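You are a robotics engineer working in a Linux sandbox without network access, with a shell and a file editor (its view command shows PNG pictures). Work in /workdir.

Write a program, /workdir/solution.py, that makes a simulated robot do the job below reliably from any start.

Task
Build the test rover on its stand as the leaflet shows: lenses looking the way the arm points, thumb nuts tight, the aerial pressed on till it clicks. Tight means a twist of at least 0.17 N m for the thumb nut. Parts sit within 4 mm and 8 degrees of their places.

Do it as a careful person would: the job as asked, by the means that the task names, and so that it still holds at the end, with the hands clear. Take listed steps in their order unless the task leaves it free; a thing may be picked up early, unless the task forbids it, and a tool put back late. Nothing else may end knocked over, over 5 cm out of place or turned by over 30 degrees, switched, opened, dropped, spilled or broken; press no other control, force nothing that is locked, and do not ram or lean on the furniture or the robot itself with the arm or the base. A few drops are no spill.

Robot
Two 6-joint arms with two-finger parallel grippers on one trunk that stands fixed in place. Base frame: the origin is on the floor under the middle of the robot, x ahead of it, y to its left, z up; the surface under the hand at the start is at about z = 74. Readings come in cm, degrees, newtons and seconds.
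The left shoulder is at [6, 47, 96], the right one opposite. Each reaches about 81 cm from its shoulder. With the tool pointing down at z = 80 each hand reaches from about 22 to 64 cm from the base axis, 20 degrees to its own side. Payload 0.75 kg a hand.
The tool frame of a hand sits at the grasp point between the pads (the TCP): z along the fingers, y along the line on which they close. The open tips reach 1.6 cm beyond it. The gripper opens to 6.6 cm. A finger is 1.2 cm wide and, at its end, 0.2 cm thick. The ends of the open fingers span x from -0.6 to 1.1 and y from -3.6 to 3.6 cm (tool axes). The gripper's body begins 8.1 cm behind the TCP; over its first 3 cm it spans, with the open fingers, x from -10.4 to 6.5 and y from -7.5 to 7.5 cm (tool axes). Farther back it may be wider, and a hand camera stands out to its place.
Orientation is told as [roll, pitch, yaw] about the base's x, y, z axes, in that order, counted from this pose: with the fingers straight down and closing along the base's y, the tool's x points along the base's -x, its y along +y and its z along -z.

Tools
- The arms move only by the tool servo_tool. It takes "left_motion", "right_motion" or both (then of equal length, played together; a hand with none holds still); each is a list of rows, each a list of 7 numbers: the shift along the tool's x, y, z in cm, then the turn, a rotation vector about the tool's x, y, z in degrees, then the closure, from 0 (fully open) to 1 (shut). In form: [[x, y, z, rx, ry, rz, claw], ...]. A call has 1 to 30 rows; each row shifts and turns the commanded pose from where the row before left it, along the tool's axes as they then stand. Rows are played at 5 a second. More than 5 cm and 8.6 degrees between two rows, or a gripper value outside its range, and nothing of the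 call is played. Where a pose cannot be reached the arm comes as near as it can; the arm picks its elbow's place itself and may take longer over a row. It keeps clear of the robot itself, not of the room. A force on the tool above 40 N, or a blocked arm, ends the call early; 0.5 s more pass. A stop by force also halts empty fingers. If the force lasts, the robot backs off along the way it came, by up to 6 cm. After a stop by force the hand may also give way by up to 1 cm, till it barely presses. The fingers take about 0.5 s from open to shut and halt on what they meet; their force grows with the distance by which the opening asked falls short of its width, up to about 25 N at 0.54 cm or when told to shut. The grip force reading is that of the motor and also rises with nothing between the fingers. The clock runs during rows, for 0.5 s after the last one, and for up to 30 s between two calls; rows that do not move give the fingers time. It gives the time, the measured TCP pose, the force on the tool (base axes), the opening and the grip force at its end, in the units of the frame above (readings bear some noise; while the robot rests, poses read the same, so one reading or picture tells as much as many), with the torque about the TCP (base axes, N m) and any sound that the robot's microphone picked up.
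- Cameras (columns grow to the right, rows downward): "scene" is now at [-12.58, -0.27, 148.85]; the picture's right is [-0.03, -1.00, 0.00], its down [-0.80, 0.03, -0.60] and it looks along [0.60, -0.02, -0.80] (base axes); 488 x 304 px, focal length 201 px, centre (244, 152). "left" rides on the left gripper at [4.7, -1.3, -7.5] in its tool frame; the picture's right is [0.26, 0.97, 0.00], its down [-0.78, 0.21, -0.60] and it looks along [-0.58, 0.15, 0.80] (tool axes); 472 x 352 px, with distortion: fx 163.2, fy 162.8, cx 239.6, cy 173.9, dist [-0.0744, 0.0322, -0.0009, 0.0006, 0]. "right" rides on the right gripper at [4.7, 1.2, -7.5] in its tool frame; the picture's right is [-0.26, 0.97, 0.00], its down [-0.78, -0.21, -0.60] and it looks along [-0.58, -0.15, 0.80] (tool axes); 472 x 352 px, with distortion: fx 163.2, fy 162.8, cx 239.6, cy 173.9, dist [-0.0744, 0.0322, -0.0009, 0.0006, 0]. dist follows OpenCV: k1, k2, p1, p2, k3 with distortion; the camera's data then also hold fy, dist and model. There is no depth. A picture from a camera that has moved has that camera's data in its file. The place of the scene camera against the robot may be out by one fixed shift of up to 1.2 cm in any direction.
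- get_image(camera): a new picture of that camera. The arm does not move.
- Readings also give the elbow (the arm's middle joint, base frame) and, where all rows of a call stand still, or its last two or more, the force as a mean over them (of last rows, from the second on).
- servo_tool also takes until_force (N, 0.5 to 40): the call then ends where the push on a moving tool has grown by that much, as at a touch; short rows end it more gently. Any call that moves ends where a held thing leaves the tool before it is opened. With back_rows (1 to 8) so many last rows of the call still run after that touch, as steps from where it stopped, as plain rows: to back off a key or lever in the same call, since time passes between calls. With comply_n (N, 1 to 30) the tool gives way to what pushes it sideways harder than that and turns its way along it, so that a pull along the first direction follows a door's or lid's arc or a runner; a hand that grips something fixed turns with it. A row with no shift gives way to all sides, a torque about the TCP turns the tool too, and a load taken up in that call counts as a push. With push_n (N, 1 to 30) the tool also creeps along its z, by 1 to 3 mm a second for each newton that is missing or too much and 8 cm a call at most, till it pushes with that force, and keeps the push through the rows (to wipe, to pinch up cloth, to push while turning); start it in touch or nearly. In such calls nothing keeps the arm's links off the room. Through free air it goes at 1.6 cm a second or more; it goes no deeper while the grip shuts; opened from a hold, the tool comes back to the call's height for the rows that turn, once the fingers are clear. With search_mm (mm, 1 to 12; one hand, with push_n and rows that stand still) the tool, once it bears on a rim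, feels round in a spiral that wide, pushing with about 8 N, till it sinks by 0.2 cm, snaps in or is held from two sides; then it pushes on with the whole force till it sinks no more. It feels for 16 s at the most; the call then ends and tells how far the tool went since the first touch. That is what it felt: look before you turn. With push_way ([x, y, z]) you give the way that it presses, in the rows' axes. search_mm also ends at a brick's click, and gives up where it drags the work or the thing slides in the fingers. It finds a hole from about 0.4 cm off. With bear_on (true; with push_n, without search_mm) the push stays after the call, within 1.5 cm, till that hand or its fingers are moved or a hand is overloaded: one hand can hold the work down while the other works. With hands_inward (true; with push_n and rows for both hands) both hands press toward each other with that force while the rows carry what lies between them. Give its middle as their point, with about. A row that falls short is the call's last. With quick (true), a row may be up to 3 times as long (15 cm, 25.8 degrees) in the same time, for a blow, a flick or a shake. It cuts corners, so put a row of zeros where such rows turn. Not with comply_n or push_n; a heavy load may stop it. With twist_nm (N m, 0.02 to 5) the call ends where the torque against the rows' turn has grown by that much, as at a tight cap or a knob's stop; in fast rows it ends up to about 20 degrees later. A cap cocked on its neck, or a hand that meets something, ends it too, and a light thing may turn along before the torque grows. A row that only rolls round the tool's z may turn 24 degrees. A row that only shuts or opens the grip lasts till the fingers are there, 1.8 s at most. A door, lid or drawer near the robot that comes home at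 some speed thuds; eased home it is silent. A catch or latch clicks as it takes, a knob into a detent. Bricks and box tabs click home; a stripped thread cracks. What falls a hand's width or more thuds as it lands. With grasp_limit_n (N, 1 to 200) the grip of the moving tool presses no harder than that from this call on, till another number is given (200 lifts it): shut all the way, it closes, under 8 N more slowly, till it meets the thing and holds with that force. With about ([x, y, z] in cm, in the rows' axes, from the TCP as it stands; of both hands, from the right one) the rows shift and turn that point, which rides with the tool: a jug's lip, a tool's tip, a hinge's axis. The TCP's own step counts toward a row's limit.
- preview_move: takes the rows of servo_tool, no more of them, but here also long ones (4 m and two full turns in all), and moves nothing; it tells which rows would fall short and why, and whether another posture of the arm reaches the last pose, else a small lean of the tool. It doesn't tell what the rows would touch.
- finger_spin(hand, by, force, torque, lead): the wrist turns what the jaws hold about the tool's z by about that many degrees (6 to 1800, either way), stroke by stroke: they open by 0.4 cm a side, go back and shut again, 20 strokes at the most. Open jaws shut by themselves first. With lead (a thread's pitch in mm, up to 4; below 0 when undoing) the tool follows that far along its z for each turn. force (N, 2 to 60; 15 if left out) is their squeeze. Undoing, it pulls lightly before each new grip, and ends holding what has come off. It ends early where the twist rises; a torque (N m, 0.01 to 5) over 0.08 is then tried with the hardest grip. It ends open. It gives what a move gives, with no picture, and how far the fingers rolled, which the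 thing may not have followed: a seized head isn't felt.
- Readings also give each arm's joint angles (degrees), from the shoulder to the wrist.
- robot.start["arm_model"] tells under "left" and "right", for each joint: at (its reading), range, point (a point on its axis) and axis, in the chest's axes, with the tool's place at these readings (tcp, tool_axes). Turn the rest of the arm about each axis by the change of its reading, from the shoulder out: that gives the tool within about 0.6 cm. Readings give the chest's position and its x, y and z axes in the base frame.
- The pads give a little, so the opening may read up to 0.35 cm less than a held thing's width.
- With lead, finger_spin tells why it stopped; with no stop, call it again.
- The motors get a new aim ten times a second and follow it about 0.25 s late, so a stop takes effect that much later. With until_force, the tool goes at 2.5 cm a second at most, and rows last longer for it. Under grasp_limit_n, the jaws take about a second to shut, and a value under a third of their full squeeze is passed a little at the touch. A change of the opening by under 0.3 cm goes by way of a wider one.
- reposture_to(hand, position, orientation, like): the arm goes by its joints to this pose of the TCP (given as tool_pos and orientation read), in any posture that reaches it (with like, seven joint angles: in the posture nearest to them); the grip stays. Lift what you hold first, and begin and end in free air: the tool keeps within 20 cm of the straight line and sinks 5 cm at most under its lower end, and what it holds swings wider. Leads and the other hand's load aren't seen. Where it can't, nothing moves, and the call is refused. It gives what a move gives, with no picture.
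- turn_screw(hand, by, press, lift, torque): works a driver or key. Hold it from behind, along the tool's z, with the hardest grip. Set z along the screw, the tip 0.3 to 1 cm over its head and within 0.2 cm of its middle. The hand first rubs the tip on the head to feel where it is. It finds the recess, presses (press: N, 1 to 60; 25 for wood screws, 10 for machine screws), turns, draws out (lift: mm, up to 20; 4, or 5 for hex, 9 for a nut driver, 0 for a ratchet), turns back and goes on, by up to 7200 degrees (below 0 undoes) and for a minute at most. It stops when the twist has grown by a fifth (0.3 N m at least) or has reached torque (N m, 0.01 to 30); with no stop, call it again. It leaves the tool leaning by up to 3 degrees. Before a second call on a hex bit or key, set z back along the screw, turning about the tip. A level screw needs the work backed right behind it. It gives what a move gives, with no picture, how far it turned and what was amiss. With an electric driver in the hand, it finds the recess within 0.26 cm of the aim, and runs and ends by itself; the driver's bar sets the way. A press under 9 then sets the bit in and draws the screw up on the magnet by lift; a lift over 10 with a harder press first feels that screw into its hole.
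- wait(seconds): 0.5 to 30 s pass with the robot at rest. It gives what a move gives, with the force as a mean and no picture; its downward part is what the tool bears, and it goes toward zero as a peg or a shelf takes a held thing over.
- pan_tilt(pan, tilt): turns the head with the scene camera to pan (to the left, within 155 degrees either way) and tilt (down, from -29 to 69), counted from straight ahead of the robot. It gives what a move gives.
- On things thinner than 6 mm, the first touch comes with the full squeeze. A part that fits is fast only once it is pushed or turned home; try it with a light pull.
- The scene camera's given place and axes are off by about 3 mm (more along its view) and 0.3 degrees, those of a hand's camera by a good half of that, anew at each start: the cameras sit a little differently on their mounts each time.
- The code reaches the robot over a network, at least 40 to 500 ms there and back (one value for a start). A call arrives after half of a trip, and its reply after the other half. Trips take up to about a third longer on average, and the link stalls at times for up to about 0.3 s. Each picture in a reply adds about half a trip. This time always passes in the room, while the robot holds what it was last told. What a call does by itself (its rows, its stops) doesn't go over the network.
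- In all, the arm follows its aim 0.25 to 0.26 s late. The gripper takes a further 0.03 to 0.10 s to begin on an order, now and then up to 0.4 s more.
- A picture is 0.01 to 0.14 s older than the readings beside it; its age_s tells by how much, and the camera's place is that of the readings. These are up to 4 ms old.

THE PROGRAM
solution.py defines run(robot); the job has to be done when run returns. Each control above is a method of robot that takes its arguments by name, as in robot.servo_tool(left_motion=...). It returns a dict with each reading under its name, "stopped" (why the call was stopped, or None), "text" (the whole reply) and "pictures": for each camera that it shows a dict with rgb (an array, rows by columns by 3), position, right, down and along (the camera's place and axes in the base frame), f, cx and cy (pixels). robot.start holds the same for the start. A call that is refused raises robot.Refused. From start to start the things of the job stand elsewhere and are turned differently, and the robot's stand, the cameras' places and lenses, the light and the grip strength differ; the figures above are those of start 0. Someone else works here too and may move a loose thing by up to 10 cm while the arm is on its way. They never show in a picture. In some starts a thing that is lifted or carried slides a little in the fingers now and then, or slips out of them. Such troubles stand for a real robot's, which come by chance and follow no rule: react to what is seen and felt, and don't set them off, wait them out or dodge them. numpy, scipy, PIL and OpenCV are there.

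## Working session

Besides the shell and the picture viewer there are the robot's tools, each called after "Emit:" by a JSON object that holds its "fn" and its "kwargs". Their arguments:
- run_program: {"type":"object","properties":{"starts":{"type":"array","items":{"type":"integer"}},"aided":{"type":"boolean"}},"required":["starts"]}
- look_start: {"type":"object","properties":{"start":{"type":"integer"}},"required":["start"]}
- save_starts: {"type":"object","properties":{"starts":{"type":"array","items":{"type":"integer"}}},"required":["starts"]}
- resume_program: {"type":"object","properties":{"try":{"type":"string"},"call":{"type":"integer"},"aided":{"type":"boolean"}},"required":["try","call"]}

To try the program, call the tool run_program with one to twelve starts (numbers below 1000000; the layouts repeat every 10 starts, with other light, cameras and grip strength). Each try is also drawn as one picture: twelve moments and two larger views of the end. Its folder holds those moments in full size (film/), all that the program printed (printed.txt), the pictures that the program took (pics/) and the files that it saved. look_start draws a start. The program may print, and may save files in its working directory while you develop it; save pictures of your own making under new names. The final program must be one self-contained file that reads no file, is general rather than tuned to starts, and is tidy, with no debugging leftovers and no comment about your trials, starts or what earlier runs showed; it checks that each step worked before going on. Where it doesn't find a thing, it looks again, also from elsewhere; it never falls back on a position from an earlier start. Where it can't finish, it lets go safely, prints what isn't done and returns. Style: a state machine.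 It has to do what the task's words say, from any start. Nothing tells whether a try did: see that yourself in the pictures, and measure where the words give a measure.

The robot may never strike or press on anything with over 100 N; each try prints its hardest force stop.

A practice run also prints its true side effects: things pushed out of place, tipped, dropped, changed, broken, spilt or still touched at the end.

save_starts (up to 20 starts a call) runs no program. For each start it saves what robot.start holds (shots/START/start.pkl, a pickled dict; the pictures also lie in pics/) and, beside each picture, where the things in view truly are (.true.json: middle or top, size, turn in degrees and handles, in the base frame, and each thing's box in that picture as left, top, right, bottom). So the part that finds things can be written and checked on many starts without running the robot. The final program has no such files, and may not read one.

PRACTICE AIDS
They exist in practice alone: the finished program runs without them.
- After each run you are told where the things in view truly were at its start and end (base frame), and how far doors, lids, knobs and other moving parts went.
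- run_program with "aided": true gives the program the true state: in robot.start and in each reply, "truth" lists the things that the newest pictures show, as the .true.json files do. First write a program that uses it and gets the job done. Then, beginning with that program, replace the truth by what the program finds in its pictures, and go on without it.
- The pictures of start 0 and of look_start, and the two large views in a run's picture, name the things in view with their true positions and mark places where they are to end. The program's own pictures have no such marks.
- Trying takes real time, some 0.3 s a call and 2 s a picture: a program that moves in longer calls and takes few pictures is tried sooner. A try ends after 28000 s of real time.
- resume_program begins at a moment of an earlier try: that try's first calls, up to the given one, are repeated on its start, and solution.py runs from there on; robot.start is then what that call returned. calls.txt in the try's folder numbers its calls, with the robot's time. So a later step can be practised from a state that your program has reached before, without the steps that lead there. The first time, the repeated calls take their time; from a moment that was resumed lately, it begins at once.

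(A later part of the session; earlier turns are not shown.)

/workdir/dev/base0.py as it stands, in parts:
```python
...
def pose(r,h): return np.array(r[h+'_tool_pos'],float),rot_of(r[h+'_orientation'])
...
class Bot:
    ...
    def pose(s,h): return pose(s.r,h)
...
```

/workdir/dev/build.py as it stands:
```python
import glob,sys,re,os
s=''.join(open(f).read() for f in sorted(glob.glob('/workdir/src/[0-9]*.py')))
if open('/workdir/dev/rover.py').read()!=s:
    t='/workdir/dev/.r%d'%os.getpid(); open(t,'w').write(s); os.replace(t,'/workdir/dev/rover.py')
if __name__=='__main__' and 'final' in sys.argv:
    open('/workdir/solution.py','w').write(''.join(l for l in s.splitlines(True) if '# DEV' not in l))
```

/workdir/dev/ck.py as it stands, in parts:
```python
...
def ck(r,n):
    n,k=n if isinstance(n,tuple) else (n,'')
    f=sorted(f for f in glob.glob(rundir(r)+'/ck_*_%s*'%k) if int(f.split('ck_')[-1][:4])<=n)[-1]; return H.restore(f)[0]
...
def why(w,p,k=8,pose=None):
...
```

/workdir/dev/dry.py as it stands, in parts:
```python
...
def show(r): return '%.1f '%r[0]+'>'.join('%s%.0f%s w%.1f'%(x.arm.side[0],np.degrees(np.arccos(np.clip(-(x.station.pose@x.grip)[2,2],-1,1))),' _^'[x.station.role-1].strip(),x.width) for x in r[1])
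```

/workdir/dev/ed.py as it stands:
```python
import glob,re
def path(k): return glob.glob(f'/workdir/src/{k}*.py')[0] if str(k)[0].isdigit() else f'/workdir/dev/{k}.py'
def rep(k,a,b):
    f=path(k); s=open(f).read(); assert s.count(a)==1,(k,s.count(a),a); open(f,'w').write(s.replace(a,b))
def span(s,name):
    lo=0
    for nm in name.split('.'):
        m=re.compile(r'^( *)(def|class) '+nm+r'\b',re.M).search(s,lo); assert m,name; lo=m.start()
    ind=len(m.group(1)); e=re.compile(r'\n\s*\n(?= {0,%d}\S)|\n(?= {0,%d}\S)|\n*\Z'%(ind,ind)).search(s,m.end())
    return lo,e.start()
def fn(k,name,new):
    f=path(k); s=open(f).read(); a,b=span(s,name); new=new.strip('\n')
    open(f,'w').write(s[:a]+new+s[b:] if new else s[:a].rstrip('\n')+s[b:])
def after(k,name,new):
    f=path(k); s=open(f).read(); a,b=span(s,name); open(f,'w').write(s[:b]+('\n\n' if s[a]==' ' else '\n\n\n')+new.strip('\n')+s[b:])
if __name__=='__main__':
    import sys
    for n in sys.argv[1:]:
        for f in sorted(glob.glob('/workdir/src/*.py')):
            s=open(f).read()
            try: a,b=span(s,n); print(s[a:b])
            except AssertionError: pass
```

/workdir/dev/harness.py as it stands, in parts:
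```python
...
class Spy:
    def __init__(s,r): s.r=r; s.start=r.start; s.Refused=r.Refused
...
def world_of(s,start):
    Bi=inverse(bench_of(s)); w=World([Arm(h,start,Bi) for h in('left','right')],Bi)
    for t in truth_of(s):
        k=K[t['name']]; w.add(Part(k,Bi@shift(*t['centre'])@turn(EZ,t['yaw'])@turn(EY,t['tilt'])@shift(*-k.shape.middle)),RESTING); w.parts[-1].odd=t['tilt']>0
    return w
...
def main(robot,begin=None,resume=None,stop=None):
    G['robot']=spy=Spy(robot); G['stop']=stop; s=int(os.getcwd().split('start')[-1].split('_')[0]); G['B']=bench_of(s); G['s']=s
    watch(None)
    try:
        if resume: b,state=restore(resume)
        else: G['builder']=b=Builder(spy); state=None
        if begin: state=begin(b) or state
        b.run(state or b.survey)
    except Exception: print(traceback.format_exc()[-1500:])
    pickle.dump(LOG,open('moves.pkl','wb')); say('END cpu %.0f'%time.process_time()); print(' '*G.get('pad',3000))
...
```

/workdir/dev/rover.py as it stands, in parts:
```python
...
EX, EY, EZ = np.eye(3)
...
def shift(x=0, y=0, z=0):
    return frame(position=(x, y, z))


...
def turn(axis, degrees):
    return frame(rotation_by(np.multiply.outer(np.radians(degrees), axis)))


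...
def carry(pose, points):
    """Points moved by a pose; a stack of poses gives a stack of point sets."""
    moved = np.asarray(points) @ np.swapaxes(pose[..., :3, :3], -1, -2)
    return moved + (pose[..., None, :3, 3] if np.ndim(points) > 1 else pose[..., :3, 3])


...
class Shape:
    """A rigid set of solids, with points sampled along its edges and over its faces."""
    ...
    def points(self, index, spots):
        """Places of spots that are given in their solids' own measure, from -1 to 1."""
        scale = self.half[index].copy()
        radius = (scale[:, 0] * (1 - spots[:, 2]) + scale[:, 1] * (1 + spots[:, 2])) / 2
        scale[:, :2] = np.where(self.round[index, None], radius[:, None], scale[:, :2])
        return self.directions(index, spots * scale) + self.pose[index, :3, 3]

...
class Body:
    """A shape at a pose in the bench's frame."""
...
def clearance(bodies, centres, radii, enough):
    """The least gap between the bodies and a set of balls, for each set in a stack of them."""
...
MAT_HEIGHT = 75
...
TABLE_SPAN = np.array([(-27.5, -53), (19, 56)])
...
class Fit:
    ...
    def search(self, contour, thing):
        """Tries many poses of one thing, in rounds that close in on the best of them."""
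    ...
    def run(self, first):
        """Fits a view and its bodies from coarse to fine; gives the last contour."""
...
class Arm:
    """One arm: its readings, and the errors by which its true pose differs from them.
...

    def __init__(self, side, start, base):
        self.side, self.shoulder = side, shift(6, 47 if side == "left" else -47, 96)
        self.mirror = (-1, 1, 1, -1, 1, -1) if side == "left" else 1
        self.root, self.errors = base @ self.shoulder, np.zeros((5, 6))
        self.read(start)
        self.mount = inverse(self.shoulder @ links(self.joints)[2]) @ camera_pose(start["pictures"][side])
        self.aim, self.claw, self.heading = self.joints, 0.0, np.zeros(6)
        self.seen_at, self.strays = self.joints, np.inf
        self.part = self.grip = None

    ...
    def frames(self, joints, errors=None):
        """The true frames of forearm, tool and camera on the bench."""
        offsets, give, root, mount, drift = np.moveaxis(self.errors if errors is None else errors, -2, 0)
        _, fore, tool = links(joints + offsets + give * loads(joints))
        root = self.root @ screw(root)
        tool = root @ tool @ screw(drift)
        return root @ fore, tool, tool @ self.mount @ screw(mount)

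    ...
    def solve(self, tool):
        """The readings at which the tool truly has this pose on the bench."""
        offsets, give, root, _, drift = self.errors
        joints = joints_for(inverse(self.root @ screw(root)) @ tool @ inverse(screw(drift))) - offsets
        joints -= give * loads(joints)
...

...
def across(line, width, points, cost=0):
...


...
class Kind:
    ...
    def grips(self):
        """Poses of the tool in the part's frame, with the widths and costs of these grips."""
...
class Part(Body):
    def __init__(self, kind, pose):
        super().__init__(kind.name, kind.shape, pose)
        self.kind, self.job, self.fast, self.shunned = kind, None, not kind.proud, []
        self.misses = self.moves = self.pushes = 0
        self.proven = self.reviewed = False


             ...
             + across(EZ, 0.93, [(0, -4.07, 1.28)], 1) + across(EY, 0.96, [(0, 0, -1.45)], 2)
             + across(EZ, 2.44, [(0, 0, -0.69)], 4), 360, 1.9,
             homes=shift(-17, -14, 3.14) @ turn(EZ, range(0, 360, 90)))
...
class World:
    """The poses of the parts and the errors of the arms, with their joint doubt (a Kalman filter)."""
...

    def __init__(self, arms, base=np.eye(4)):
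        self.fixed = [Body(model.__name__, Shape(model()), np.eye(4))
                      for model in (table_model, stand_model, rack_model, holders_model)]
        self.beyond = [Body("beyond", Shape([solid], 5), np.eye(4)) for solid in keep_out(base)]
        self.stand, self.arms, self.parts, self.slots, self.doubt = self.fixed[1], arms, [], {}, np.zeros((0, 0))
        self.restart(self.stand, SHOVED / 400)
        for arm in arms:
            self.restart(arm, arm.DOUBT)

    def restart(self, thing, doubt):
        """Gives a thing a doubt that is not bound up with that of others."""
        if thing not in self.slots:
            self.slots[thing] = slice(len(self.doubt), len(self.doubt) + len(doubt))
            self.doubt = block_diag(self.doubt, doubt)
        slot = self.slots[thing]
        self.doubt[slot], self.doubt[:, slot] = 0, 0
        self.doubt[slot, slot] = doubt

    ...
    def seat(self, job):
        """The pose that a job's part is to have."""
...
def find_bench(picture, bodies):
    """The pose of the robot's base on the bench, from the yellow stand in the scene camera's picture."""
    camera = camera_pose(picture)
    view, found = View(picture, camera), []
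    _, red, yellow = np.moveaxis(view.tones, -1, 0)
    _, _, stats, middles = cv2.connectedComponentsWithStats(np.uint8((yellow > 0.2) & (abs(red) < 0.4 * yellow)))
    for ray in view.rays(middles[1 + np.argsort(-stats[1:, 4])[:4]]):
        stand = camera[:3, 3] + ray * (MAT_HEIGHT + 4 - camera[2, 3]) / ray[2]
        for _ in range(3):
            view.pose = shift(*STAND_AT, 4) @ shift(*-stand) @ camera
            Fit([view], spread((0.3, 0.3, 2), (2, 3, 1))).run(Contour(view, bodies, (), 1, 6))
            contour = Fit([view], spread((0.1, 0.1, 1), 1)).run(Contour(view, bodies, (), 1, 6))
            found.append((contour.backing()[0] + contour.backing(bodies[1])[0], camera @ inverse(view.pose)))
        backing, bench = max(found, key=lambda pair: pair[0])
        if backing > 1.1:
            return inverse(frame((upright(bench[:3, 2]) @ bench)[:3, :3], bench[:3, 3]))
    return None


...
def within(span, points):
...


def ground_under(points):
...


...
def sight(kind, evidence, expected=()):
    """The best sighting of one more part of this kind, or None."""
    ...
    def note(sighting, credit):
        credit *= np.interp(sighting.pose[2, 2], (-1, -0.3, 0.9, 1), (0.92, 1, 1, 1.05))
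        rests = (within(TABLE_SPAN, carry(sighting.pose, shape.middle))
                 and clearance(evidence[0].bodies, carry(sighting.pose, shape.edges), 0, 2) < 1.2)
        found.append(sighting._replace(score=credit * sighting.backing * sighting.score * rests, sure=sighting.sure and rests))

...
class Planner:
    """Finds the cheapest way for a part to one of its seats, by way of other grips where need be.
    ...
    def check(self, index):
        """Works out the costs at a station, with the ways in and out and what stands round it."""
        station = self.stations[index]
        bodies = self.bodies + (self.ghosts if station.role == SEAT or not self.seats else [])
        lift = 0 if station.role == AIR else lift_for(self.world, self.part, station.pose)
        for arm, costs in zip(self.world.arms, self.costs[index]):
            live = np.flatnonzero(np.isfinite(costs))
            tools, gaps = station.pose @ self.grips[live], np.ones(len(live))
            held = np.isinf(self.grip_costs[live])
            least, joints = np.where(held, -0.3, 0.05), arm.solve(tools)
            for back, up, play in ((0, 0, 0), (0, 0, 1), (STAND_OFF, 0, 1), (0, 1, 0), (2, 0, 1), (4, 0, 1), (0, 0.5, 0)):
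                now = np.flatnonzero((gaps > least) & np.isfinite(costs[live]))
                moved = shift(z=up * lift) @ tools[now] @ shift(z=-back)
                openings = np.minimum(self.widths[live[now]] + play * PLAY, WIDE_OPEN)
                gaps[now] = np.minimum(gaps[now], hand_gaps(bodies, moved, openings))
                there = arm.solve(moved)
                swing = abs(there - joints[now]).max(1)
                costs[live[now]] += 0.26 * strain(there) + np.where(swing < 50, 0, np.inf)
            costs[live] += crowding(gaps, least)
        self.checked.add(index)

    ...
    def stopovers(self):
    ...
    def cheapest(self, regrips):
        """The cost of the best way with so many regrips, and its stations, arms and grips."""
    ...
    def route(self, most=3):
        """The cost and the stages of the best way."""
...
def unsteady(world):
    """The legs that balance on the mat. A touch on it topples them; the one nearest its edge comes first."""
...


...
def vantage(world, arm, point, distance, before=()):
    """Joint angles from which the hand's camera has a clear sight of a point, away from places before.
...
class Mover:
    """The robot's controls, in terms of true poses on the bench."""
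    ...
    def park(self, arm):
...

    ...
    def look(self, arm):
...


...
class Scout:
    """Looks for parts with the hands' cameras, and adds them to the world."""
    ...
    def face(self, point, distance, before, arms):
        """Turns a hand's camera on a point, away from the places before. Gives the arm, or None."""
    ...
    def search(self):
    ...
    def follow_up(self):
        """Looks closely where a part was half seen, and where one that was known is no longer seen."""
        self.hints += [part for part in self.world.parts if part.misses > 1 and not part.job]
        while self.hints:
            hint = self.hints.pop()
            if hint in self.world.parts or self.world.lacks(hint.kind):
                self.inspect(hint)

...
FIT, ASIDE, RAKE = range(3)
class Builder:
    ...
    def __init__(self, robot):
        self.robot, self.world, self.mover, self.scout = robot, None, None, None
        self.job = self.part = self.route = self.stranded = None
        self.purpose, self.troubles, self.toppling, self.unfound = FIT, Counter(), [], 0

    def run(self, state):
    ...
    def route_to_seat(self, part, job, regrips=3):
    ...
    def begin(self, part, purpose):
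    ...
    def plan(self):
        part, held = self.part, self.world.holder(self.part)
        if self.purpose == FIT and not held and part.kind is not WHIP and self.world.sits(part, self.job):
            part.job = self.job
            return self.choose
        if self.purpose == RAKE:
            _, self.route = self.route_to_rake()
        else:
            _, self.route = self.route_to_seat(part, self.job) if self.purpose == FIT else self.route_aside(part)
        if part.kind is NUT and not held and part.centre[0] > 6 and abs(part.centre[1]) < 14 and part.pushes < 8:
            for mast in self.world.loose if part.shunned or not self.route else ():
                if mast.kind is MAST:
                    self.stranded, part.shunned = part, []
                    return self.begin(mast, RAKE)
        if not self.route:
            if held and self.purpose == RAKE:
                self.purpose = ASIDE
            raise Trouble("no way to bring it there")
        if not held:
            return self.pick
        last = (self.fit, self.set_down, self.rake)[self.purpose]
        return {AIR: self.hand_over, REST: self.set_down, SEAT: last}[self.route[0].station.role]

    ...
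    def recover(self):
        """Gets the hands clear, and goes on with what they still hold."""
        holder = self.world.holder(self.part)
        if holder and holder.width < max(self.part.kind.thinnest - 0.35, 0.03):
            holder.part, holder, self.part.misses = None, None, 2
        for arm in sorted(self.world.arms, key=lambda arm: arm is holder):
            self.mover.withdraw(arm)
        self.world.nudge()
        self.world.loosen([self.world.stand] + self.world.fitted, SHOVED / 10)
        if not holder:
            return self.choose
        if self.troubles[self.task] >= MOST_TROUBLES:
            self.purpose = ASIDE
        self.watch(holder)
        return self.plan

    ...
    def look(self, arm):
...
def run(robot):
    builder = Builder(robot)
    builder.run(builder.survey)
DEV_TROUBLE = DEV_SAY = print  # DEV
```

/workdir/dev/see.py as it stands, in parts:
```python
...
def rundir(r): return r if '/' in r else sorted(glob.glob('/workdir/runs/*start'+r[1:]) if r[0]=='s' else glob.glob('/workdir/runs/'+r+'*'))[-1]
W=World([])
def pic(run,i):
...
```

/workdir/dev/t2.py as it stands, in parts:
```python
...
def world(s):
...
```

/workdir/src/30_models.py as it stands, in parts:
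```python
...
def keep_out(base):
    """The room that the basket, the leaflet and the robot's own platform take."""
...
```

```bash
cd /workdir/dev; cat > /tmp/e.py <<'E'
from ed import *
rep('50','''    def __init__(self, side, start, base):''','''    def __init__(self, side, start):''')
rep('50','self.root, self.errors = base @ self.shoulder, np.zeros((5, 6))','self.root, self.errors = self.shoulder, np.zeros((5, 6))')
rep('60','def __init__(self, arms, base=np.eye(4)):','def __init__(self, arms, base):')
rep('60','''        self.beyond = [Body("beyond", Shape([solid], 5), np.eye(4)) for solid in keep_out(base)]
        self.stand, self.arms, self.parts, self.slots, self.doubt = self.fixed[1], arms, [], {}, np.zeros((0, 0))
''','''        self.stand, self.arms, self.parts, self.beyond = self.fixed[1], arms, [], []
        self.slots, self.doubt = {}, np.zeros((0, 0))
        self.place(base)
''')
rep('60','''    def restart(self, thing, doubt):''','''    def place(self, base):
        """Takes this for the pose of the robot's base on the bench."""
        self.beyond = [Body("beyond", Shape([solid], 5), np.eye(4)) for solid in keep_out(base)]
        for arm in self.arms:
            arm.root = base @ arm.shoulder

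    def restart(self, thing, doubt):''')
rep('65','if backing > 1.1:','if backing > 1.35:')
rep('65','''        rests = (within(TABLE_SPAN, carry(sighting.pose, shape.middle))
                 and clearance(evidence[0].bodies, carry(sighting.pose, shape.edges), 0, 2) < 1.2)
''','''        points = carry(sighting.pose, shape.edges)
        rests = (within(TABLE_SPAN, points.mean(0)) and clearance(evidence[0].bodies, points, 0, 2) < 1.2
                 and np.mean(points[:, 2] < ground_under(points) - 0.6) < 0.1)
''')
rep('78','self.hints.pop()','self.hints.pop(0)')
rep('55','''             + across(EZ, 2.44, [(0, 0, -0.69)], 4), 360, 1.9,''','''             + across(EZ, 2.44, [(0, 0, -0.69)], 4) + across(EY, 5.66, [(0, -4.05, 1.5)], 3), 360, 1.9,''')
rep('55','self.misses = self.moves = self.pushes = 0','self.misses = self.moves = self.pushes = self.dead_ends = 0')
rep('70','np.where(held, -0.3, 0.05)','np.where(held, -0.3, max(0.05 - 0.15 * self.part.dead_ends, -0.4))')
rep('80','''        if not self.route:
''','''        if not self.route:
            part.dead_ends += 1
''')
rep('80','''        self.robot, self.world, self.mover, self.scout = robot, None, None, None
''','''        self.robot = robot
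        self.world = World([Arm(side, robot.start) for side in ("left", "right")], shift(-55, 0, -MAT_HEIGHT))
        self.mover = Mover(robot, self.world)
        self.scout = Scout(self.mover)
''')
fn('80','Builder.survey','''    def locate(self):
        """Finds the bench with the scene camera, once the arms are out of its sight."""
        for arm in self.world.arms:
            self.mover.park(arm)
        for pan, tilt in ((0, 53), (-15, 48), (15, 48), (0, 60), (0, 40)):
            self.robot.pan_tilt(pan=pan, tilt=tilt)
            base = find_bench(self.robot.get_image(camera="scene")["pictures"]["scene"], self.world.fixed)
            if base is not None:
                self.world.place(base)
                self.located = True
                return self.survey
        print("The stand was not found.")
        return self.report

    def survey(self):
        """Learns the arms' errors from the sight of the stand, and finds the parts."""
        for arm in self.world.arms:
            if self.scout.face(np.array([-6, 0, 2]), 34, (), [arm]):
                self.mover.look(arm)
        for _ in range(2):
            self.scout.search()
        self.toppling = unsteady(self.world)
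        return self.begin(self.toppling.pop(0), ASIDE) if self.toppling else self.choose
''')
rep('80','''        self.purpose, self.troubles, self.toppling, self.unfound = FIT, Counter(), [], 0
''','''        self.purpose, self.troubles, self.toppling, self.unfound, self.located = FIT, Counter(), [], 0, False
''')
rep('80','''        if not holder:
            return self.choose
''','''        if not holder:
            return self.choose if self.located else self.locate
''')
rep('80','builder.run(builder.survey)','builder.run(builder.locate)')
E
./py /tmp/e.py; sed -i 's/Arm(h,start,Bi)/Arm(h,start)/; s/state or b.survey/state or b.locate/; s/for nm in .survey choose/for nm in '"'"'locate survey choose/' harness.py; sed -i 's/^W=World(\[\])/W=World([],np.eye(4))/' see.py; ./py build.py; cat dry.py; grep -n "World(\[\])" *.py
```

```text
# dry.py layouts : plans the whole job without a robot
from harness import *
NUTS={0:[(11.9,1.9),(7.7,-11.7)],1:[(8.2,8.3),(-.7,47)],2:[(9.2,2.2),(-23.1,20.1,1)],3:[(10.7,-11),(-24,7.7,1)],4:[(-24.6,9.3),(9.9,2.8)],5:[(8.2,-4.8),(-25.2,25.9)],6:[(10.4,.7),(9.2,9.5)],7:[(1.5,47.8),(10.6,-14.5)],8:[(7.8,12)],9:[(-7.6,14.2),(-12.2,14.7)]}
FOUND={0:'018_start10',1:'019_start11',2:'019_start12',4:'018_start14',5:'018_start15',6:'018_start16',9:'018_start19'}
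start=pickle.load(open('/workdir/shots/0/start.pkl','rb'))
import harness; harness.say=lambda *a:None
class No:
    def __getattr__(s,k): return lambda *a,**k:True
def dry(s):
    b=Builder(None); b.world=w=world_of(s,start); b.scout=b.mover=No()
    for p in list(w.parts):
        if p.kind is NUT or s in FOUND: w.remove(p)
    if s in FOUND:
        for n,T in pickle.load(open('/workdir/runs/%s/found.pkl'%FOUND[s],'rb')):
            if n!='thumb nut': w.add(Part(KINDS[n],T),RESTING)
    if 1:
        for n in NUTS[s]: w.add(Part(NUT,shift(n[0],n[1],ground_under(np.array(n[:2])))@(shift(z=1.22)@turn(EY,90) if n[2:] else np.eye(4))),RESTING)
        if w.lacks(WHIP): w.add(Part(WHIP,shift(-17,-8)),RESTING)
    b.review=b.finish; Part.reviewed=property(lambda s:True,lambda s,v:None); b.toppling=unsteady(w); b.unfound=99; st=b.begin(b.toppling[0],ASIDE) if b.toppling else b.choose; out=[]
    while st not in(b.finish,):
        try:
            if st==b.search:
                out.append('MISSING '+b.job.kind.name); p=Part(b.job.kind,w.seat(b.job)); p.job=b.job; p.fast=True; w.add(p,RESTING); st=b.choose
            elif st==b.pick:
                r=b.route; c=(b.route_to_seat(b.part,b.job)[0] if b.purpose==FIT else 0)
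                out.append('%s%s %s%s'%(['','*','RAKE '][b.purpose],b.part.name.split()[-1],'>'.join('%s%.0f%s'%(x.arm.side[0],np.degrees(np.arccos(np.clip(-(x.station.pose@x.grip)[2,2],-1,1))),' _^'[x.station.role-1].strip()) for x in r),'(%.0f)'%c if c>14 else ''))
                if b.purpose==RAKE:
                    n=b.stranded
                    while n.pushes<8 and pick_cost(w,n,n.pose)>=9: n.pose=shift(*6*rake_line(w,n)[:3,0])@n.pose; n.pushes+=1
                    out[-1]+=' x%d%s'%(n.pushes,n.centre[:2].round())
                else:
                    b.part.pose=r[-1].station.pose
                    if b.purpose==FIT: b.part.job=b.job; b.part.fast=True
                    else: out[-1]+='@%d,%d'%tuple(b.part.centre[:2])
                st=b.choose
            else: st=st()
        except Trouble as t:
            out.append('TROUBLE %s %s'%(b.part.name,b.part.centre.round())); b.part.moves+=1; st=b.choose
            if b.purpose==FIT and b.part.moves>2: b.part.pose=w.seat(b.job); b.part.job=b.job; b.part.fast=True
    print(s,', '.join(out),flush=True)
if __name__=='__main__':
    for s in sys.argv[1:]: dry(int(s))
def upto(s,kind):
    import t2
    w=t2.world(s)
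    for g,job in zip(w.ghosts_before(kind),w.open_jobs()):
        p=next((p for p in w.loose if p.kind is g.kind),None)
        if p is None: w.add(g,RESTING); p=g
        p.pose=g.pose; p.job=job; p.fast=True
    return w
def show(r): return '%.1f '%r[0]+'>'.join('%s%.0f%s w%.1f'%(x.arm.side[0],np.degrees(np.arccos(np.clip(-(x.station.pose@x.grip)[2,2],-1,1))),' _^'[x.station.role-1].strip(),x.width) for x in r[1])
t4.py:4:fixed=World([]).fixed
```

```bash
cd /workdir/dev; sed -i 's/b=Builder(None);/b=Builder(type("R",(),dict(start=start)));/' dry.py; cat > t4.py <<'E'
from ck import *
from dry import show
b=ck('039_start138',(739,'plan')); w=b.world; p=b.part
for q in w.parts: q.dead_ends=0
print(show(b.route_to_seat(p,b.job)))
p.dead_ends=1; print(show(b.route_to_seat(p,b.job)))
b=ck('039_start138',(1374,'plan')); w=b.world; p=b.part
for q in w.parts: q.dead_ends=0
for x,y in ((-7.4,17),(-18,-25),(-15,30)):
    p.pose=shift(x,y,4.72)@turn(EX,180); print(show(b.route_to_seat(p,b.job)))
for a in w.arms:
    for i in range(3):
        a.joints=PARKED; q=vantage(w,a,np.array([-6,0,2]),34); print(q.round(), a.frames(q)[1][:3,3].round())
E
./py t4.py
```

```text
22.3 r60 w5.7
22.3 r60 w5.7
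24.1 l18_ w1.4>r58^ w1.4>l45 w5.0
15.1 r59^ w1.4>l45 w5.0
24.2 l17_ w1.4>r65^ w1.4>l45 w5.0
[-27.  21.  84. -40.  68.  -9.] [-7. 15. 23.]
[-50.  32.  52.  -5.  85. -49.] [-12.   5.  27.]
[-42.  30.  58. -17.  82. -38.] [-9.  8. 26.]
[47. 33. 51.  6. 88. 40.] [-10.  -5.  27.]
[43. 26. 64. 11. 79. 34.] [-9. -7. 26.]
[43. 27. 63. 11. 80. 34.] [-9. -7. 26.]
```

```bash
cd /workdir/dev; cat > t4.py <<'E'
from ck import *
from dry import show
b=ck('039_start138',(739,'plan')); w=b.world; p=b.part
for q in w.parts: q.dead_ends=0
P=Planner(w,p,w.seat(b.job)[None]); c,r=P.route(); g=[i for i in range(len(P.grips)) if (P.grips[i]==r[0].grip).all()][0]
print(P.costs[0,1,g],P.costs[1,1,g],P.grip_costs[g],r[0].grip.round(2),w.arms[1].solve(p.pose@r[0].grip).round(),w.arms[1].solve(w.seat(b.job)@r[0].grip).round())
print([P.cheapest(k)[0] for k in range(1)]); P.add(P.stopovers()); print([P.cheapest(k)[0] for k in range(4)])
why(w,p,6)
E
./py t4.py
```

```text
13.253309 1.5548913 7.5 [[ 0.5   0.    0.87 -1.19]
 [-0.   -1.    0.   -4.05]
 [ 0.87 -0.   -0.5   1.84]
 [ 0.    0.    0.    1.  ]] [  27.   30.  118.   13.   60. -165.] [  50.   32.  108. -101.   42.  -48.]
[np.float32(22.3082)]
[np.float32(22.3082), np.float32(31.934643), np.float32(38.46416), np.float32(44.05653)]
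   (0.25, 'table_mo') r w 5.66 tilt 15 roll -0.00 [-1.2, -4.0, 1.5] 2.9+7.5
   (0.16, 'table_mo') r w 5.66 tilt 15 roll 0.00 [-1.1, -4.0, 2.1] 0.3+7.5
   (0.09, 'table_mo') r w 5.66 tilt 30 roll -0.00 [-1.2, -4.0, 1.8] 5.0+7.5
   (0.0, 'table_mo') r w 0.93 tilt 0 roll 0.00 [-1.2, -3.8, 1.3] 1.6+5.5
   (-0.0, 'table_mo') r w 0.93 tilt 0 roll -0.00 [-1.2, -4.4, 1.3] 1.7+5.5
   (-0.01, 'table_mo') r w 5.66 tilt 30 roll 0.00 [-0.9, -4.0, 2.4] 0.3+7.5
```

Emit:
{"fn": "run_program", "kwargs": {"starts": [155,156,150,143]}}

```text
start 155: the program ran to its end; ended at 2647 s after 1549 calls; force stops 0; side effects: none; picture: runs/041_start155/film.png
truly, at the start (base frame, cm): rover chassis middle [42.0, 15.0, 78.1], turned -90.0 degrees; wheel leg middle [56.8, 23.7, 80.4], turned -90.0 degrees; wheel leg middle [53.8, 12.6, 80.4], turned 133.0 degrees; wheel leg middle [45.2, -7.2, 79.8], turned -92.0 degrees; wheel leg middle [49.4, 31.5, 78.8], turned 97.0 degrees; wheel leg middle [65.0, 24.2, 80.4], turned -5.0 degrees; wheel leg middle [63.2, 7.7, 80.4], turned 90.0 degrees; rover battery middle [34.8, -60.1, 76.5], turned -112.0 degrees; rover computer middle [56.4, -33.4, 76.5], turned 115.0 degrees; rover deck middle [60.5, -50.3, 76.3], turned -90.0 degrees; solar wing middle [47.3, -40.8, 76.7], turned -90.0 degrees; solar wing middle [46.9, -56.0, 76.7], turned 84.0 degrees; camera mast middle [39.0, -0.3, 80.8], turned -90.0 degrees; camera head middle [36.4, -10.5, 76.7], turned -143.0 degrees; dish aerial middle [44.7, -23.2, 77.3], turned 87.0 degrees; coring arm middle [38.7, -34.9, 75.9], turned -107.0 degrees
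truly, at the end (base frame, cm): rover chassis middle [55.4, -17.4, 82.6], turned -90.0 degrees; wheel leg middle [47.5, -16.7, 80.5], turned -90.0 degrees; wheel leg middle [63.2, -24.5, 80.5], turned 90.0 degrees; wheel leg middle [47.5, -24.5, 80.5], turned -90.0 degrees; wheel leg middle [47.5, -8.9, 80.5], turned -90.0 degrees; wheel leg middle [63.2, -16.7, 80.5], turned 90.0 degrees; wheel leg middle [63.3, -8.9, 80.5], turned 90.0 degrees; rover deck middle [55.3, -16.8, 85.3], turned -90.0 degrees; solar wing middle [63.7, -16.8, 85.8], turned 90.0 degrees; solar wing middle [46.9, -16.7, 85.8], turned -90.0 degrees; camera mast middle [52.3, -21.4, 90.2], turned -91.0 degrees; camera head middle [52.2, -21.8, 96.5], turned -93.0 degrees; dish aerial middle [58.3, -12.3, 86.7], turned -31.0 degrees; coring arm middle [55.3, -30.4, 83.2], turned 0.0 degrees; thumb nut middle [55.4, -8.1, 85.3], turned -52.0 degrees; thumb nut middle [55.4, -25.3, 85.3], turned 125.0 degrees

start 156: the program ran to its end; ended at 2441 s after 1637 calls; force stops 0; side effects: none; picture: runs/041_start156/film.png
truly, at the start (base frame, cm): rover chassis middle [34.5, 33.9, 78.1], turned 73.0 degrees; wheel leg middle [52.1, 47.6, 78.8], turned 10.0 degrees; wheel leg middle [49.1, 37.5, 80.4], turned 109.0 degrees; wheel leg middle [47.5, 13.0, 77.8], turned -99.0 degrees; wheel leg middle [58.2, 38.7, 80.4], turned 90.0 degrees; wheel leg middle [58.2, 30.7, 80.4], turned 90.0 degrees; wheel leg middle [58.2, 22.7, 80.4], turned 90.0 degrees; rover battery middle [51.4, -20.2, 76.5], turned -16.0 degrees; rover computer middle [30.9, -49.4, 76.1], turned -83.0 degrees; rover deck middle [55.5, -35.3, 76.3], turned -90.0 degrees; solar wing middle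 [42.3, -25.8, 76.7], turned -90.0 degrees; solar wing middle [42.3, -40.3, 76.7], turned -90.0 degrees; camera mast middle [34.0, 14.7, 80.8], turned -90.0 degrees; camera head middle [36.8, 9.2, 76.7], turned 119.0 degrees; dish aerial middle [39.7, -15.9, 77.3], turned 177.0 degrees; coring arm middle [29.5, -32.7, 75.9], turned 23.0 degrees
truly, at the end (base frame, cm): rover chassis middle [50.6, -2.4, 82.6], turned -90.0 degrees; wheel leg middle [42.7, -9.5, 80.5], turned -90.0 degrees; wheel leg middle [42.8, 6.1, 80.5], turned -90.0 degrees; wheel leg middle [42.7, -1.6, 80.5], turned -90.0 degrees; wheel leg middle [58.4, -9.5, 80.5], turned 90.0 degrees; wheel leg middle [58.5, 6.0, 80.5], turned 90.0 degrees; rover deck middle [50.6, -1.7, 85.3], turned -90.0 degrees; solar wing middle [42.1, -1.6, 85.8], turned -90.0 degrees; solar wing middle [59.0, -1.7, 85.8], turned 90.0 degrees; camera mast middle [47.6, -6.4, 90.2], turned 178.0 degrees; camera head middle [47.5, -6.8, 96.5], turned -93.0 degrees; dish aerial middle [53.6, 2.8, 86.7], turned 83.0 degrees; coring arm middle [50.5, -15.5, 83.2], turned 0.0 degrees; thumb nut middle [50.5, -10.3, 85.3], turned -172.0 degrees; thumb nut middle [50.7, 6.9, 85.3], turned 178.0 degrees; whip aerial middle [47.2, 2.9, 88.4], turned 30.0 degrees

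start 150: the program ran to its end; ended at 2610 s after 1697 calls; force stops 0; side effects: none; picture: runs/041_start150/film.png
truly, at the start (base frame, cm): rover chassis middle [41.9, 15.0, 78.1], turned -90.0 degrees; wheel leg middle [66.8, 22.5, 79.9], turned -7.0 degrees; wheel leg middle [56.8, 15.7, 80.4], turned -90.0 degrees; wheel leg middle [50.5, 5.3, 78.9], turned -174.0 degrees; wheel leg middle [53.5, 33.0, 78.8], turned -23.0 degrees; wheel leg middle [63.2, 15.7, 80.4], turned 90.0 degrees; wheel leg middle [63.2, 7.7, 80.4], turned 90.0 degrees; rover battery middle [44.5, -26.9, 76.5], turned -56.0 degrees; rover computer middle [38.3, -52.0, 76.5], turned 82.0 degrees; rover deck middle [60.5, -50.3, 76.3], turned -90.0 degrees; solar wing middle [47.3, -40.8, 76.7], turned -90.0 degrees; solar wing middle [47.3, -55.3, 76.7], turned -90.0 degrees; camera mast middle [39.0, -0.3, 80.8], turned -90.0 degrees; camera head middle [34.1, -10.0, 76.7], turned 167.0 degrees; dish aerial middle [32.3, -20.4, 76.3], turned -112.0 degrees; coring arm middle [35.8, -32.2, 75.9], turned 116.0 degrees
truly, at the end (base frame, cm): rover chassis middle [55.6, -17.4, 82.6], turned -91.0 degrees; wheel leg middle [47.6, -24.4, 80.5], turned -91.0 degrees; wheel leg middle [47.8, -8.8, 80.5], turned -91.0 degrees; wheel leg middle [63.4, -24.6, 80.5], turned 89.0 degrees; wheel leg middle [47.7, -16.6, 80.5], turned -91.0 degrees; wheel leg middle [63.4, -16.8, 80.5], turned 89.0 degrees; wheel leg middle [63.5, -9.0, 80.5], turned 89.0 degrees; rover deck middle [55.7, -16.7, 85.3], turned -91.0 degrees; solar wing middle [47.2, -16.6, 85.8], turned -91.0 degrees; solar wing middle [64.1, -16.7, 85.8], turned 89.0 degrees; camera mast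 middle [52.7, -21.3, 90.2], turned -1.0 degrees; camera head middle [52.7, -21.7, 96.5], turned -91.0 degrees; dish aerial middle [58.7, -12.2, 86.7], turned -3.0 degrees; coring arm middle [55.4, -30.5, 83.2], turned -1.0 degrees; thumb nut middle [55.5, -25.3, 85.3], turned 149.0 degrees; thumb nut middle [55.7, -8.1, 85.3], turned -106.0 degrees

start 143: the program ran to its end; ended at 2730 s after 1806 calls; force stops 0; side effects: none; picture: runs/041_start143/film.png
truly, at the start (base frame, cm): rover chassis middle [37.0, 30.0, 78.1], turned -90.0 degrees; wheel leg middle [49.7, 41.4, 79.8], turned 169.0 degrees; wheel leg middle [51.8, 30.7, 80.4], turned -90.0 degrees; wheel leg middle [48.0, 14.5, 77.4], turned -100.0 degrees; wheel leg middle [58.2, 38.7, 80.4], turned 90.0 degrees; wheel leg middle [58.2, 30.7, 80.4], turned 90.0 degrees; wheel leg middle [58.2, 22.7, 80.4], turned 90.0 degrees; rover battery middle [31.3, -43.4, 76.5], turned 147.0 degrees; rover computer middle [39.8, -12.0, 76.5], turned -129.0 degrees; rover deck middle [55.5, -35.3, 76.3], turned -90.0 degrees; solar wing middle [42.3, -25.8, 76.7], turned -90.0 degrees; solar wing middle [42.3, -40.3, 76.7], turned -90.0 degrees; camera mast middle [34.0, 14.7, 80.8], turned -90.0 degrees; camera head middle [38.5, 1.8, 76.7], turned 54.0 degrees; dish aerial middle [39.3, 14.6, 77.3], turned -12.0 degrees; coring arm middle [30.1, -13.3, 75.9], turned -46.0 degrees
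truly, at the end (base frame, cm): rover chassis middle [50.5, -2.3, 82.6], turned -90.0 degrees; wheel leg middle [42.6, -1.7, 80.5], turned -90.0 degrees; wheel leg middle [42.6, 6.1, 80.5], turned -90.0 degrees; wheel leg middle [58.3, -9.4, 80.5], turned 90.0 degrees; wheel leg middle [58.3, 6.2, 80.5], turned 90.0 degrees; wheel leg middle [42.6, -9.5, 80.5], turned -90.0 degrees; rover deck middle [50.4, -1.6, 85.3], turned -90.0 degrees; solar wing middle [42.0, -1.5, 85.8], turned -90.0 degrees; solar wing middle [58.9, -1.6, 85.8], turned 90.0 degrees; camera mast middle [47.4, -6.3, 90.2], turned 0.0 degrees; camera head middle [47.4, -6.7, 96.5], turned -90.0 degrees; dish aerial middle [53.4, 2.9, 86.7], turned -142.0 degrees; coring arm middle [50.5, -15.4, 83.2], turned 0.0 degrees; thumb nut middle [50.5, -10.2, 85.3], turned 79.0 degrees; whip aerial middle [47.0, 2.9, 88.4], turned 117.0 degrees
```

```bash
cd /workdir/dev; for s in 155 156 150 143; do echo "=== $s"; ./l2 041s$s 0 3000 | grep -E "NUT at|RAKE|TROUBLE|TEXT|Not done|END|HAND_OVER|SET_DOWN|sink|SEATED|REVIEW|SEARCH|in_hand True" | awk '/sink/{n++;next} {printf "%s%s\n",$0,n?" ("n")":""; n=0}' | cut -c1-110 | sed 's/(-\?[0-9.]*, -\?[0-9.]*)//' | paste - - | cut -c1-230; done
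```

```text
=== 155
73 SET_DOWN wheel leg aside None	124 SET_DOWN dish aside  (3)
168 SET_DOWN thumb nut aside  (2)	237 SEATED? chassis [-0. .1 -.3 -.04 -.05 .01] (3)
286 SEATED? wheel leg [-2.2 -2.2 .6 -.03 .01 .16] (2)	303 HAND_OVER wheel leg 
348 SEATED? wheel leg [-.2 2.5 -.2 -0. -.02 .11] (2)	366 HAND_OVER wheel leg 
382 HAND_OVER wheel leg 	399 HAND_OVER wheel leg 
460 SEATED? wheel leg [-.1 1.3 -.4 -.09 .08 .07] (4)	480 HAND_OVER wheel leg 
527 SEATED? wheel leg [.2 -1.8 .1 -.05 .03 .19] (2)	549 HAND_OVER wheel leg 
565 SET_DOWN wheel leg 	599 HAND_OVER wheel leg  (1)
645 SEATED? wheel leg [-0. 2.5 -.3 .03 .01 .12] (2)	696 SEATED? wheel leg [-.1 -1.7 .3 .01 -.01 .09] (3)
738 SEATED? battery [-.1 -.8 .1 -.04 -.01 .07] (2)	780 SEATED? computer [-1.2 -.9 -.2 -.02 -.02 .04] (2)
799 SET_DOWN coring arm 	853 SEATED? coring arm [3.1 -2.4 1. -.08 .01 .2] (3)
853 REVIEW None 	900 SEATED? deck [-.4 -.1 -0. -.1 -.11 .02] (2)
947 SEATED? thumb nut [.2 .1 -0. -.03 -.03 .62] (2)	1086 NUT at [-.02 -.05 -0.] 2322 3 True
1129 SEATED? thumb nut [.8 .7 -0. -.02 -.03 .59] (2)	1209 NUT at [-.04 .02 0.] 2208 3 True
1253 SEATED? solar wing [.3 3.6 0. .02 -.02 .1] (2)	1295 SEATED? solar wing [.5 -4.1 -.2 -.07 .01 .15] (2)
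1323 TEXT ['heard: snap']	1336 SEATED? red aerial [.8 -.7 0. .05 .05 .19] (2)
1381 SEATED? mast [.6 -.9 -.2 .1 .05 -.01] (2)	1427 SEATED? dish [-1.1 -1.2 -0. .04 -.09 .08] (2)
1436 TROUBLE the part is not where it was in ['inspect']	1436 SEARCH None 
1486 TROUBLE the part is not where it was in ['pick', 'take']	1543 SEATED? camera head [.4 .4 -1.1 .18 .06 .02] (3)
1543 REVIEW None 	1548 END cpu 264
=== 156
59 SET_DOWN wheel leg aside None	102 SET_DOWN wheel leg aside  (2)
132 SET_DOWN camera head aside  (1)	163 SET_DOWN thumb nut aside  (1)
204 RAKE mast rake  (1)	222 SET_DOWN mast rake 
246 TROUBLE no way to bring it there in ['plan'] (1)	263 SET_DOWN thumb nut aside 
324 SEATED? chassis [-.1 -.4 .2 -.05 .01 .02] (3)	368 SEATED? wheel leg [.1 -1.5 -.4 .04 -.05 -.11] (2)
385 TROUBLE the grip missed in ['pick', 'take']	431 SEATED? wheel leg [.3 1.6 -.1 .05 -.05 -.01] (2)
446 SET_DOWN wheel leg 	517 SEATED? wheel leg [-.2 .9 .1 -.13 -.02 .11] (4)
527 TROUBLE the part is not where it was in ['pick', 'take']	542 HAND_OVER wheel leg 
588 SEATED? wheel leg [.1 1.2 -1. .05 -0. .11] (2)	645 SEATED? wheel leg [.7 -1.6 -.1 .01 -.07 -.07] (2)
664 HAND_OVER wheel leg 	709 SEATED? wheel leg [-.3 -1.5 .2 .01 .03 .07] (2)
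752 SEATED? battery [-.6 .7 .4 -.06 0. .05] (2)	791 SEATED? computer [.7 -0. -.4 -.05 .04 .16] (2)
810 SET_DOWN coring arm 	877 SEATED? coring arm [2.6 -1.8 .8 -.06 -0. .2] (4)
877 REVIEW None 	934 SEATED? deck [-.5 -.2 .1 .02 .02 .03] (3)
977 SEATED? thumb nut [-1.4 -.3 0. 0. .02 .55] (2)	1098 NUT at [-.01 0. -.03] 2310 3 True
1143 SEATED? thumb nut [.5 .9 0. -0. .02 .61] (2)	1249 NUT at [0. .02 -.05] 2742 3 True
1302 SEATED? solar wing [-.1 3.5 .2 .04 .01 .08] (3)	1342 SEATED? solar wing [.3 -3.9 -.1 -.07 .05 .11] (2)
1416 SEATED? mast [.1 -.3 -2. .02 -.02 -.09] (4)	1433 SET_DOWN dish 
1514 SEATED? dish [-.1 .4 -0. -.06 .02 .04] (5)	1544 TEXT ['heard: snap']
1556 SEATED? red aerial [-.3 .2 -0. .01 .01 .14] (2)	1573 SET_DOWN camera head 
1631 SEATED? camera head [-.4 .3 .3 .01 -.05 -.03] (3)	1631 REVIEW None 
1637 END cpu 279	
=== 150
66 SET_DOWN battery aside 	96 SET_DOWN thumb nut aside  (1)
129 SET_DOWN thumb nut aside  (1)	174 TROUBLE out of reach in ['pick', 'draw', 'step'] (1)
202 SEATED? chassis [0. .1 .1 .04 .04 -.01] (2)	254 SEATED? wheel leg [.6 -2.1 .4 -.09 .06 .2] (3)
277 HAND_OVER wheel leg 	294 SET_DOWN wheel leg 
330 HAND_OVER wheel leg  (1)	347 HAND_OVER wheel leg 
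392 SEATED? wheel leg [-.8 2.1 -.2 -.01 .03 .11] (2)	413 HAND_OVER wheel leg 
459 SEATED? wheel leg [-0. 1.8 -.2 .01 .07 .02] (2)	479 SET_DOWN wheel leg 
513 HAND_OVER wheel leg  (1)	560 SEATED? wheel leg [1.1 -1.7 .4 .02 0. -.06] (2)
578 HAND_OVER wheel leg 	594 HAND_OVER wheel leg 
610 HAND_OVER wheel leg 	654 SEATED? wheel leg [-.2 1.7 -.5 .03 .07 -.01] (2)
697 SEATED? wheel leg [1.1 -1.8 .2 .09 -.09 -.05] (2)	749 SEATED? computer [-.6 -2.2 .4 -.02 .06 .2] (3)
799 SEATED? battery [-.3 -.9 -.2 .03 -.08 .11] (3)	818 HAND_OVER coring arm 
834 HAND_OVER coring arm 	900 TEXT ['right hand out of reach, approached as far as the arm can: row 1 (row 1: the arm would meet the oth
910 TEXT ['left hand out of reach, approached as far as the arm can: row 29 (row 29: the arm would meet the ot	943 SEATED? coring arm [1.8 -2.2 .2 .02 .11 .15] (2)
943 REVIEW None 	1000 SEATED? deck [-.4 .1 -.2 .03 -.02 -0.] (3)
1009 TROUBLE the part is not where it was in ['pick', 'take']	1053 SEATED? thumb nut [.9 -.5 -0. -.01 .02 .6] (2)
1132 NUT at [-.03 0. .01] 2472 3 True	1192 SEATED? thumb nut [.6 .2 -0. -.01 -.02 .52] (3)
1329 NUT at [-.01 -.04 -.07] 2220 3 True	1371 SEATED? solar wing [.3 3.8 .2 .06 .01 .16] (2)
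1415 SEATED? solar wing [-.6 -3.2 .1 -.07 .02 .05] (2)	1469 SEATED? dish [.4 .2 -0. -.02 -.03 .09] (3)
1502 TEXT ['heard: snap'] (1)	1511 SEATED? red aerial [1.4 .3 -0. -0. .05 .25] (1)
1638 SEATED? mast [.1 .2 -.3 .08 -.02 -.1] (9)	1682 SEATED? camera head [2.3 -.7 -.4 .03 .03 -.01] (2)
1682 REVIEW None 	1687 END cpu 270
=== 143
59 SET_DOWN wheel leg aside None	100 SET_DOWN computer aside  (2)
129 SET_DOWN camera head aside  (1)	154 TROUBLE the part is not where it was in ['pick', 'take'] (1)
175 RAKE mast rake 	194 RAKE mast rake 
207 RAKE mast rake 	221 SET_DOWN mast aside 
347 SEATED? chassis [-0. -.1 0. -.07 .08 .05] (7)	366 HAND_OVER wheel leg 
413 in_hand True [.2 23.4 3.7 .21 .11 -.04] [.63 .62 .8 .48 .56] (3)	415 TROUBLE it has turned in the fingers in ['fit', 'lower', 'push_home', 'watch']
418 HAND_OVER wheel leg 	425 TROUBLE the part is not where it was in ['hand_over', 'take']
427 HAND_OVER wheel leg 	432 TROUBLE the part is not where it was in ['hand_over', 'take']
434 SET_DOWN wheel leg 	493 SEATED? wheel leg [-3.3 1. -.3 -.06 .04 .08] (3)
560 SEATED? wheel leg [-.4 2. -0. .05 -.05 .06] (4)	574 TROUBLE stopped in row 5 (left hand): the held thing left the tool; the commanded pose is now the measured
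602 SET_DOWN wheel leg 	636 SET_DOWN wheel leg  (1)
703 SEATED? wheel leg [-.9 -2.2 .5 -.04 -.02 -.04] (4)	706 TROUBLE the part is not where it was in ['pick', 'take']
754 SEATED? wheel leg [1.9 1.9 .2 .03 -.06 -.03] (3)	818 SEATED? wheel leg [.4 -1.7 -.1 -.03 -.07 .16] (4)
869 SEATED? wheel leg [.3 -1.3 .1 .02 -.04 -.07] (2)	913 SEATED? battery [-.7 1. .3 -.02 -.04 .09] (2)
962 SEATED? computer [1.5 -1.1 -.3 .01 .09 .03] (3)	980 in_hand True [4.8 -40.1 -5. 1.13 .11 -.61] [.91 .88 .34 .35 .26]
981 TROUBLE it has turned in the fingers in ['pick', 'watch']	1037 SEATED? coring arm [1.9 -.4 -.3 .05 .01 .12] (4)
1037 REVIEW None 	1085 SEATED? deck [-.4 .1 .1 -.08 -.01 .02] (2)
1105 SET_DOWN thumb nut 	1161 SEATED? thumb nut [.3 .6 0. .15 -.07 .46] (3)
1263 NUT at [.04 -.05 -.08] 2232 3 True	1310 SEATED? thumb nut [-0. .5 -0. -.02 -.04 .59] (2)
1407 NUT at [-.01 -.06 -.01] 2532 3 True	1451 SEATED? solar wing [.2 3.6 0. .06 0. .07] (2)
1491 SEATED? solar wing [.3 -3.7 -.2 -.06 .08 .06] (2)	1522 in_hand True [2.9 29.1 6.5 -.69 .09 0.] [.54 .56 .56 .65 .6] (1)
1524 TROUBLE it has turned in the fingers in ['fit', 'lower', 'watch']	1565 TROUBLE it does not sit in ['check', 'verify'] (2)
1571 TROUBLE no way to bring it there in ['plan']	1615 SEATED? dish [-.9 -1. -0. .08 -.09 -.04] (2)
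1654 TEXT ['heard: snap'] (1)	1666 SEATED? red aerial [-1.3 .2 0. .01 -.05 .29] (2)
1716 SEATED? mast [-.8 -.4 -1.2 .03 -.15 -.04] (2)	1801 SEATED? camera head [1.4 -1.3 -.4 -.05 .11 -.01] (5)
1801 REVIEW None 	1806 END cpu 351
```

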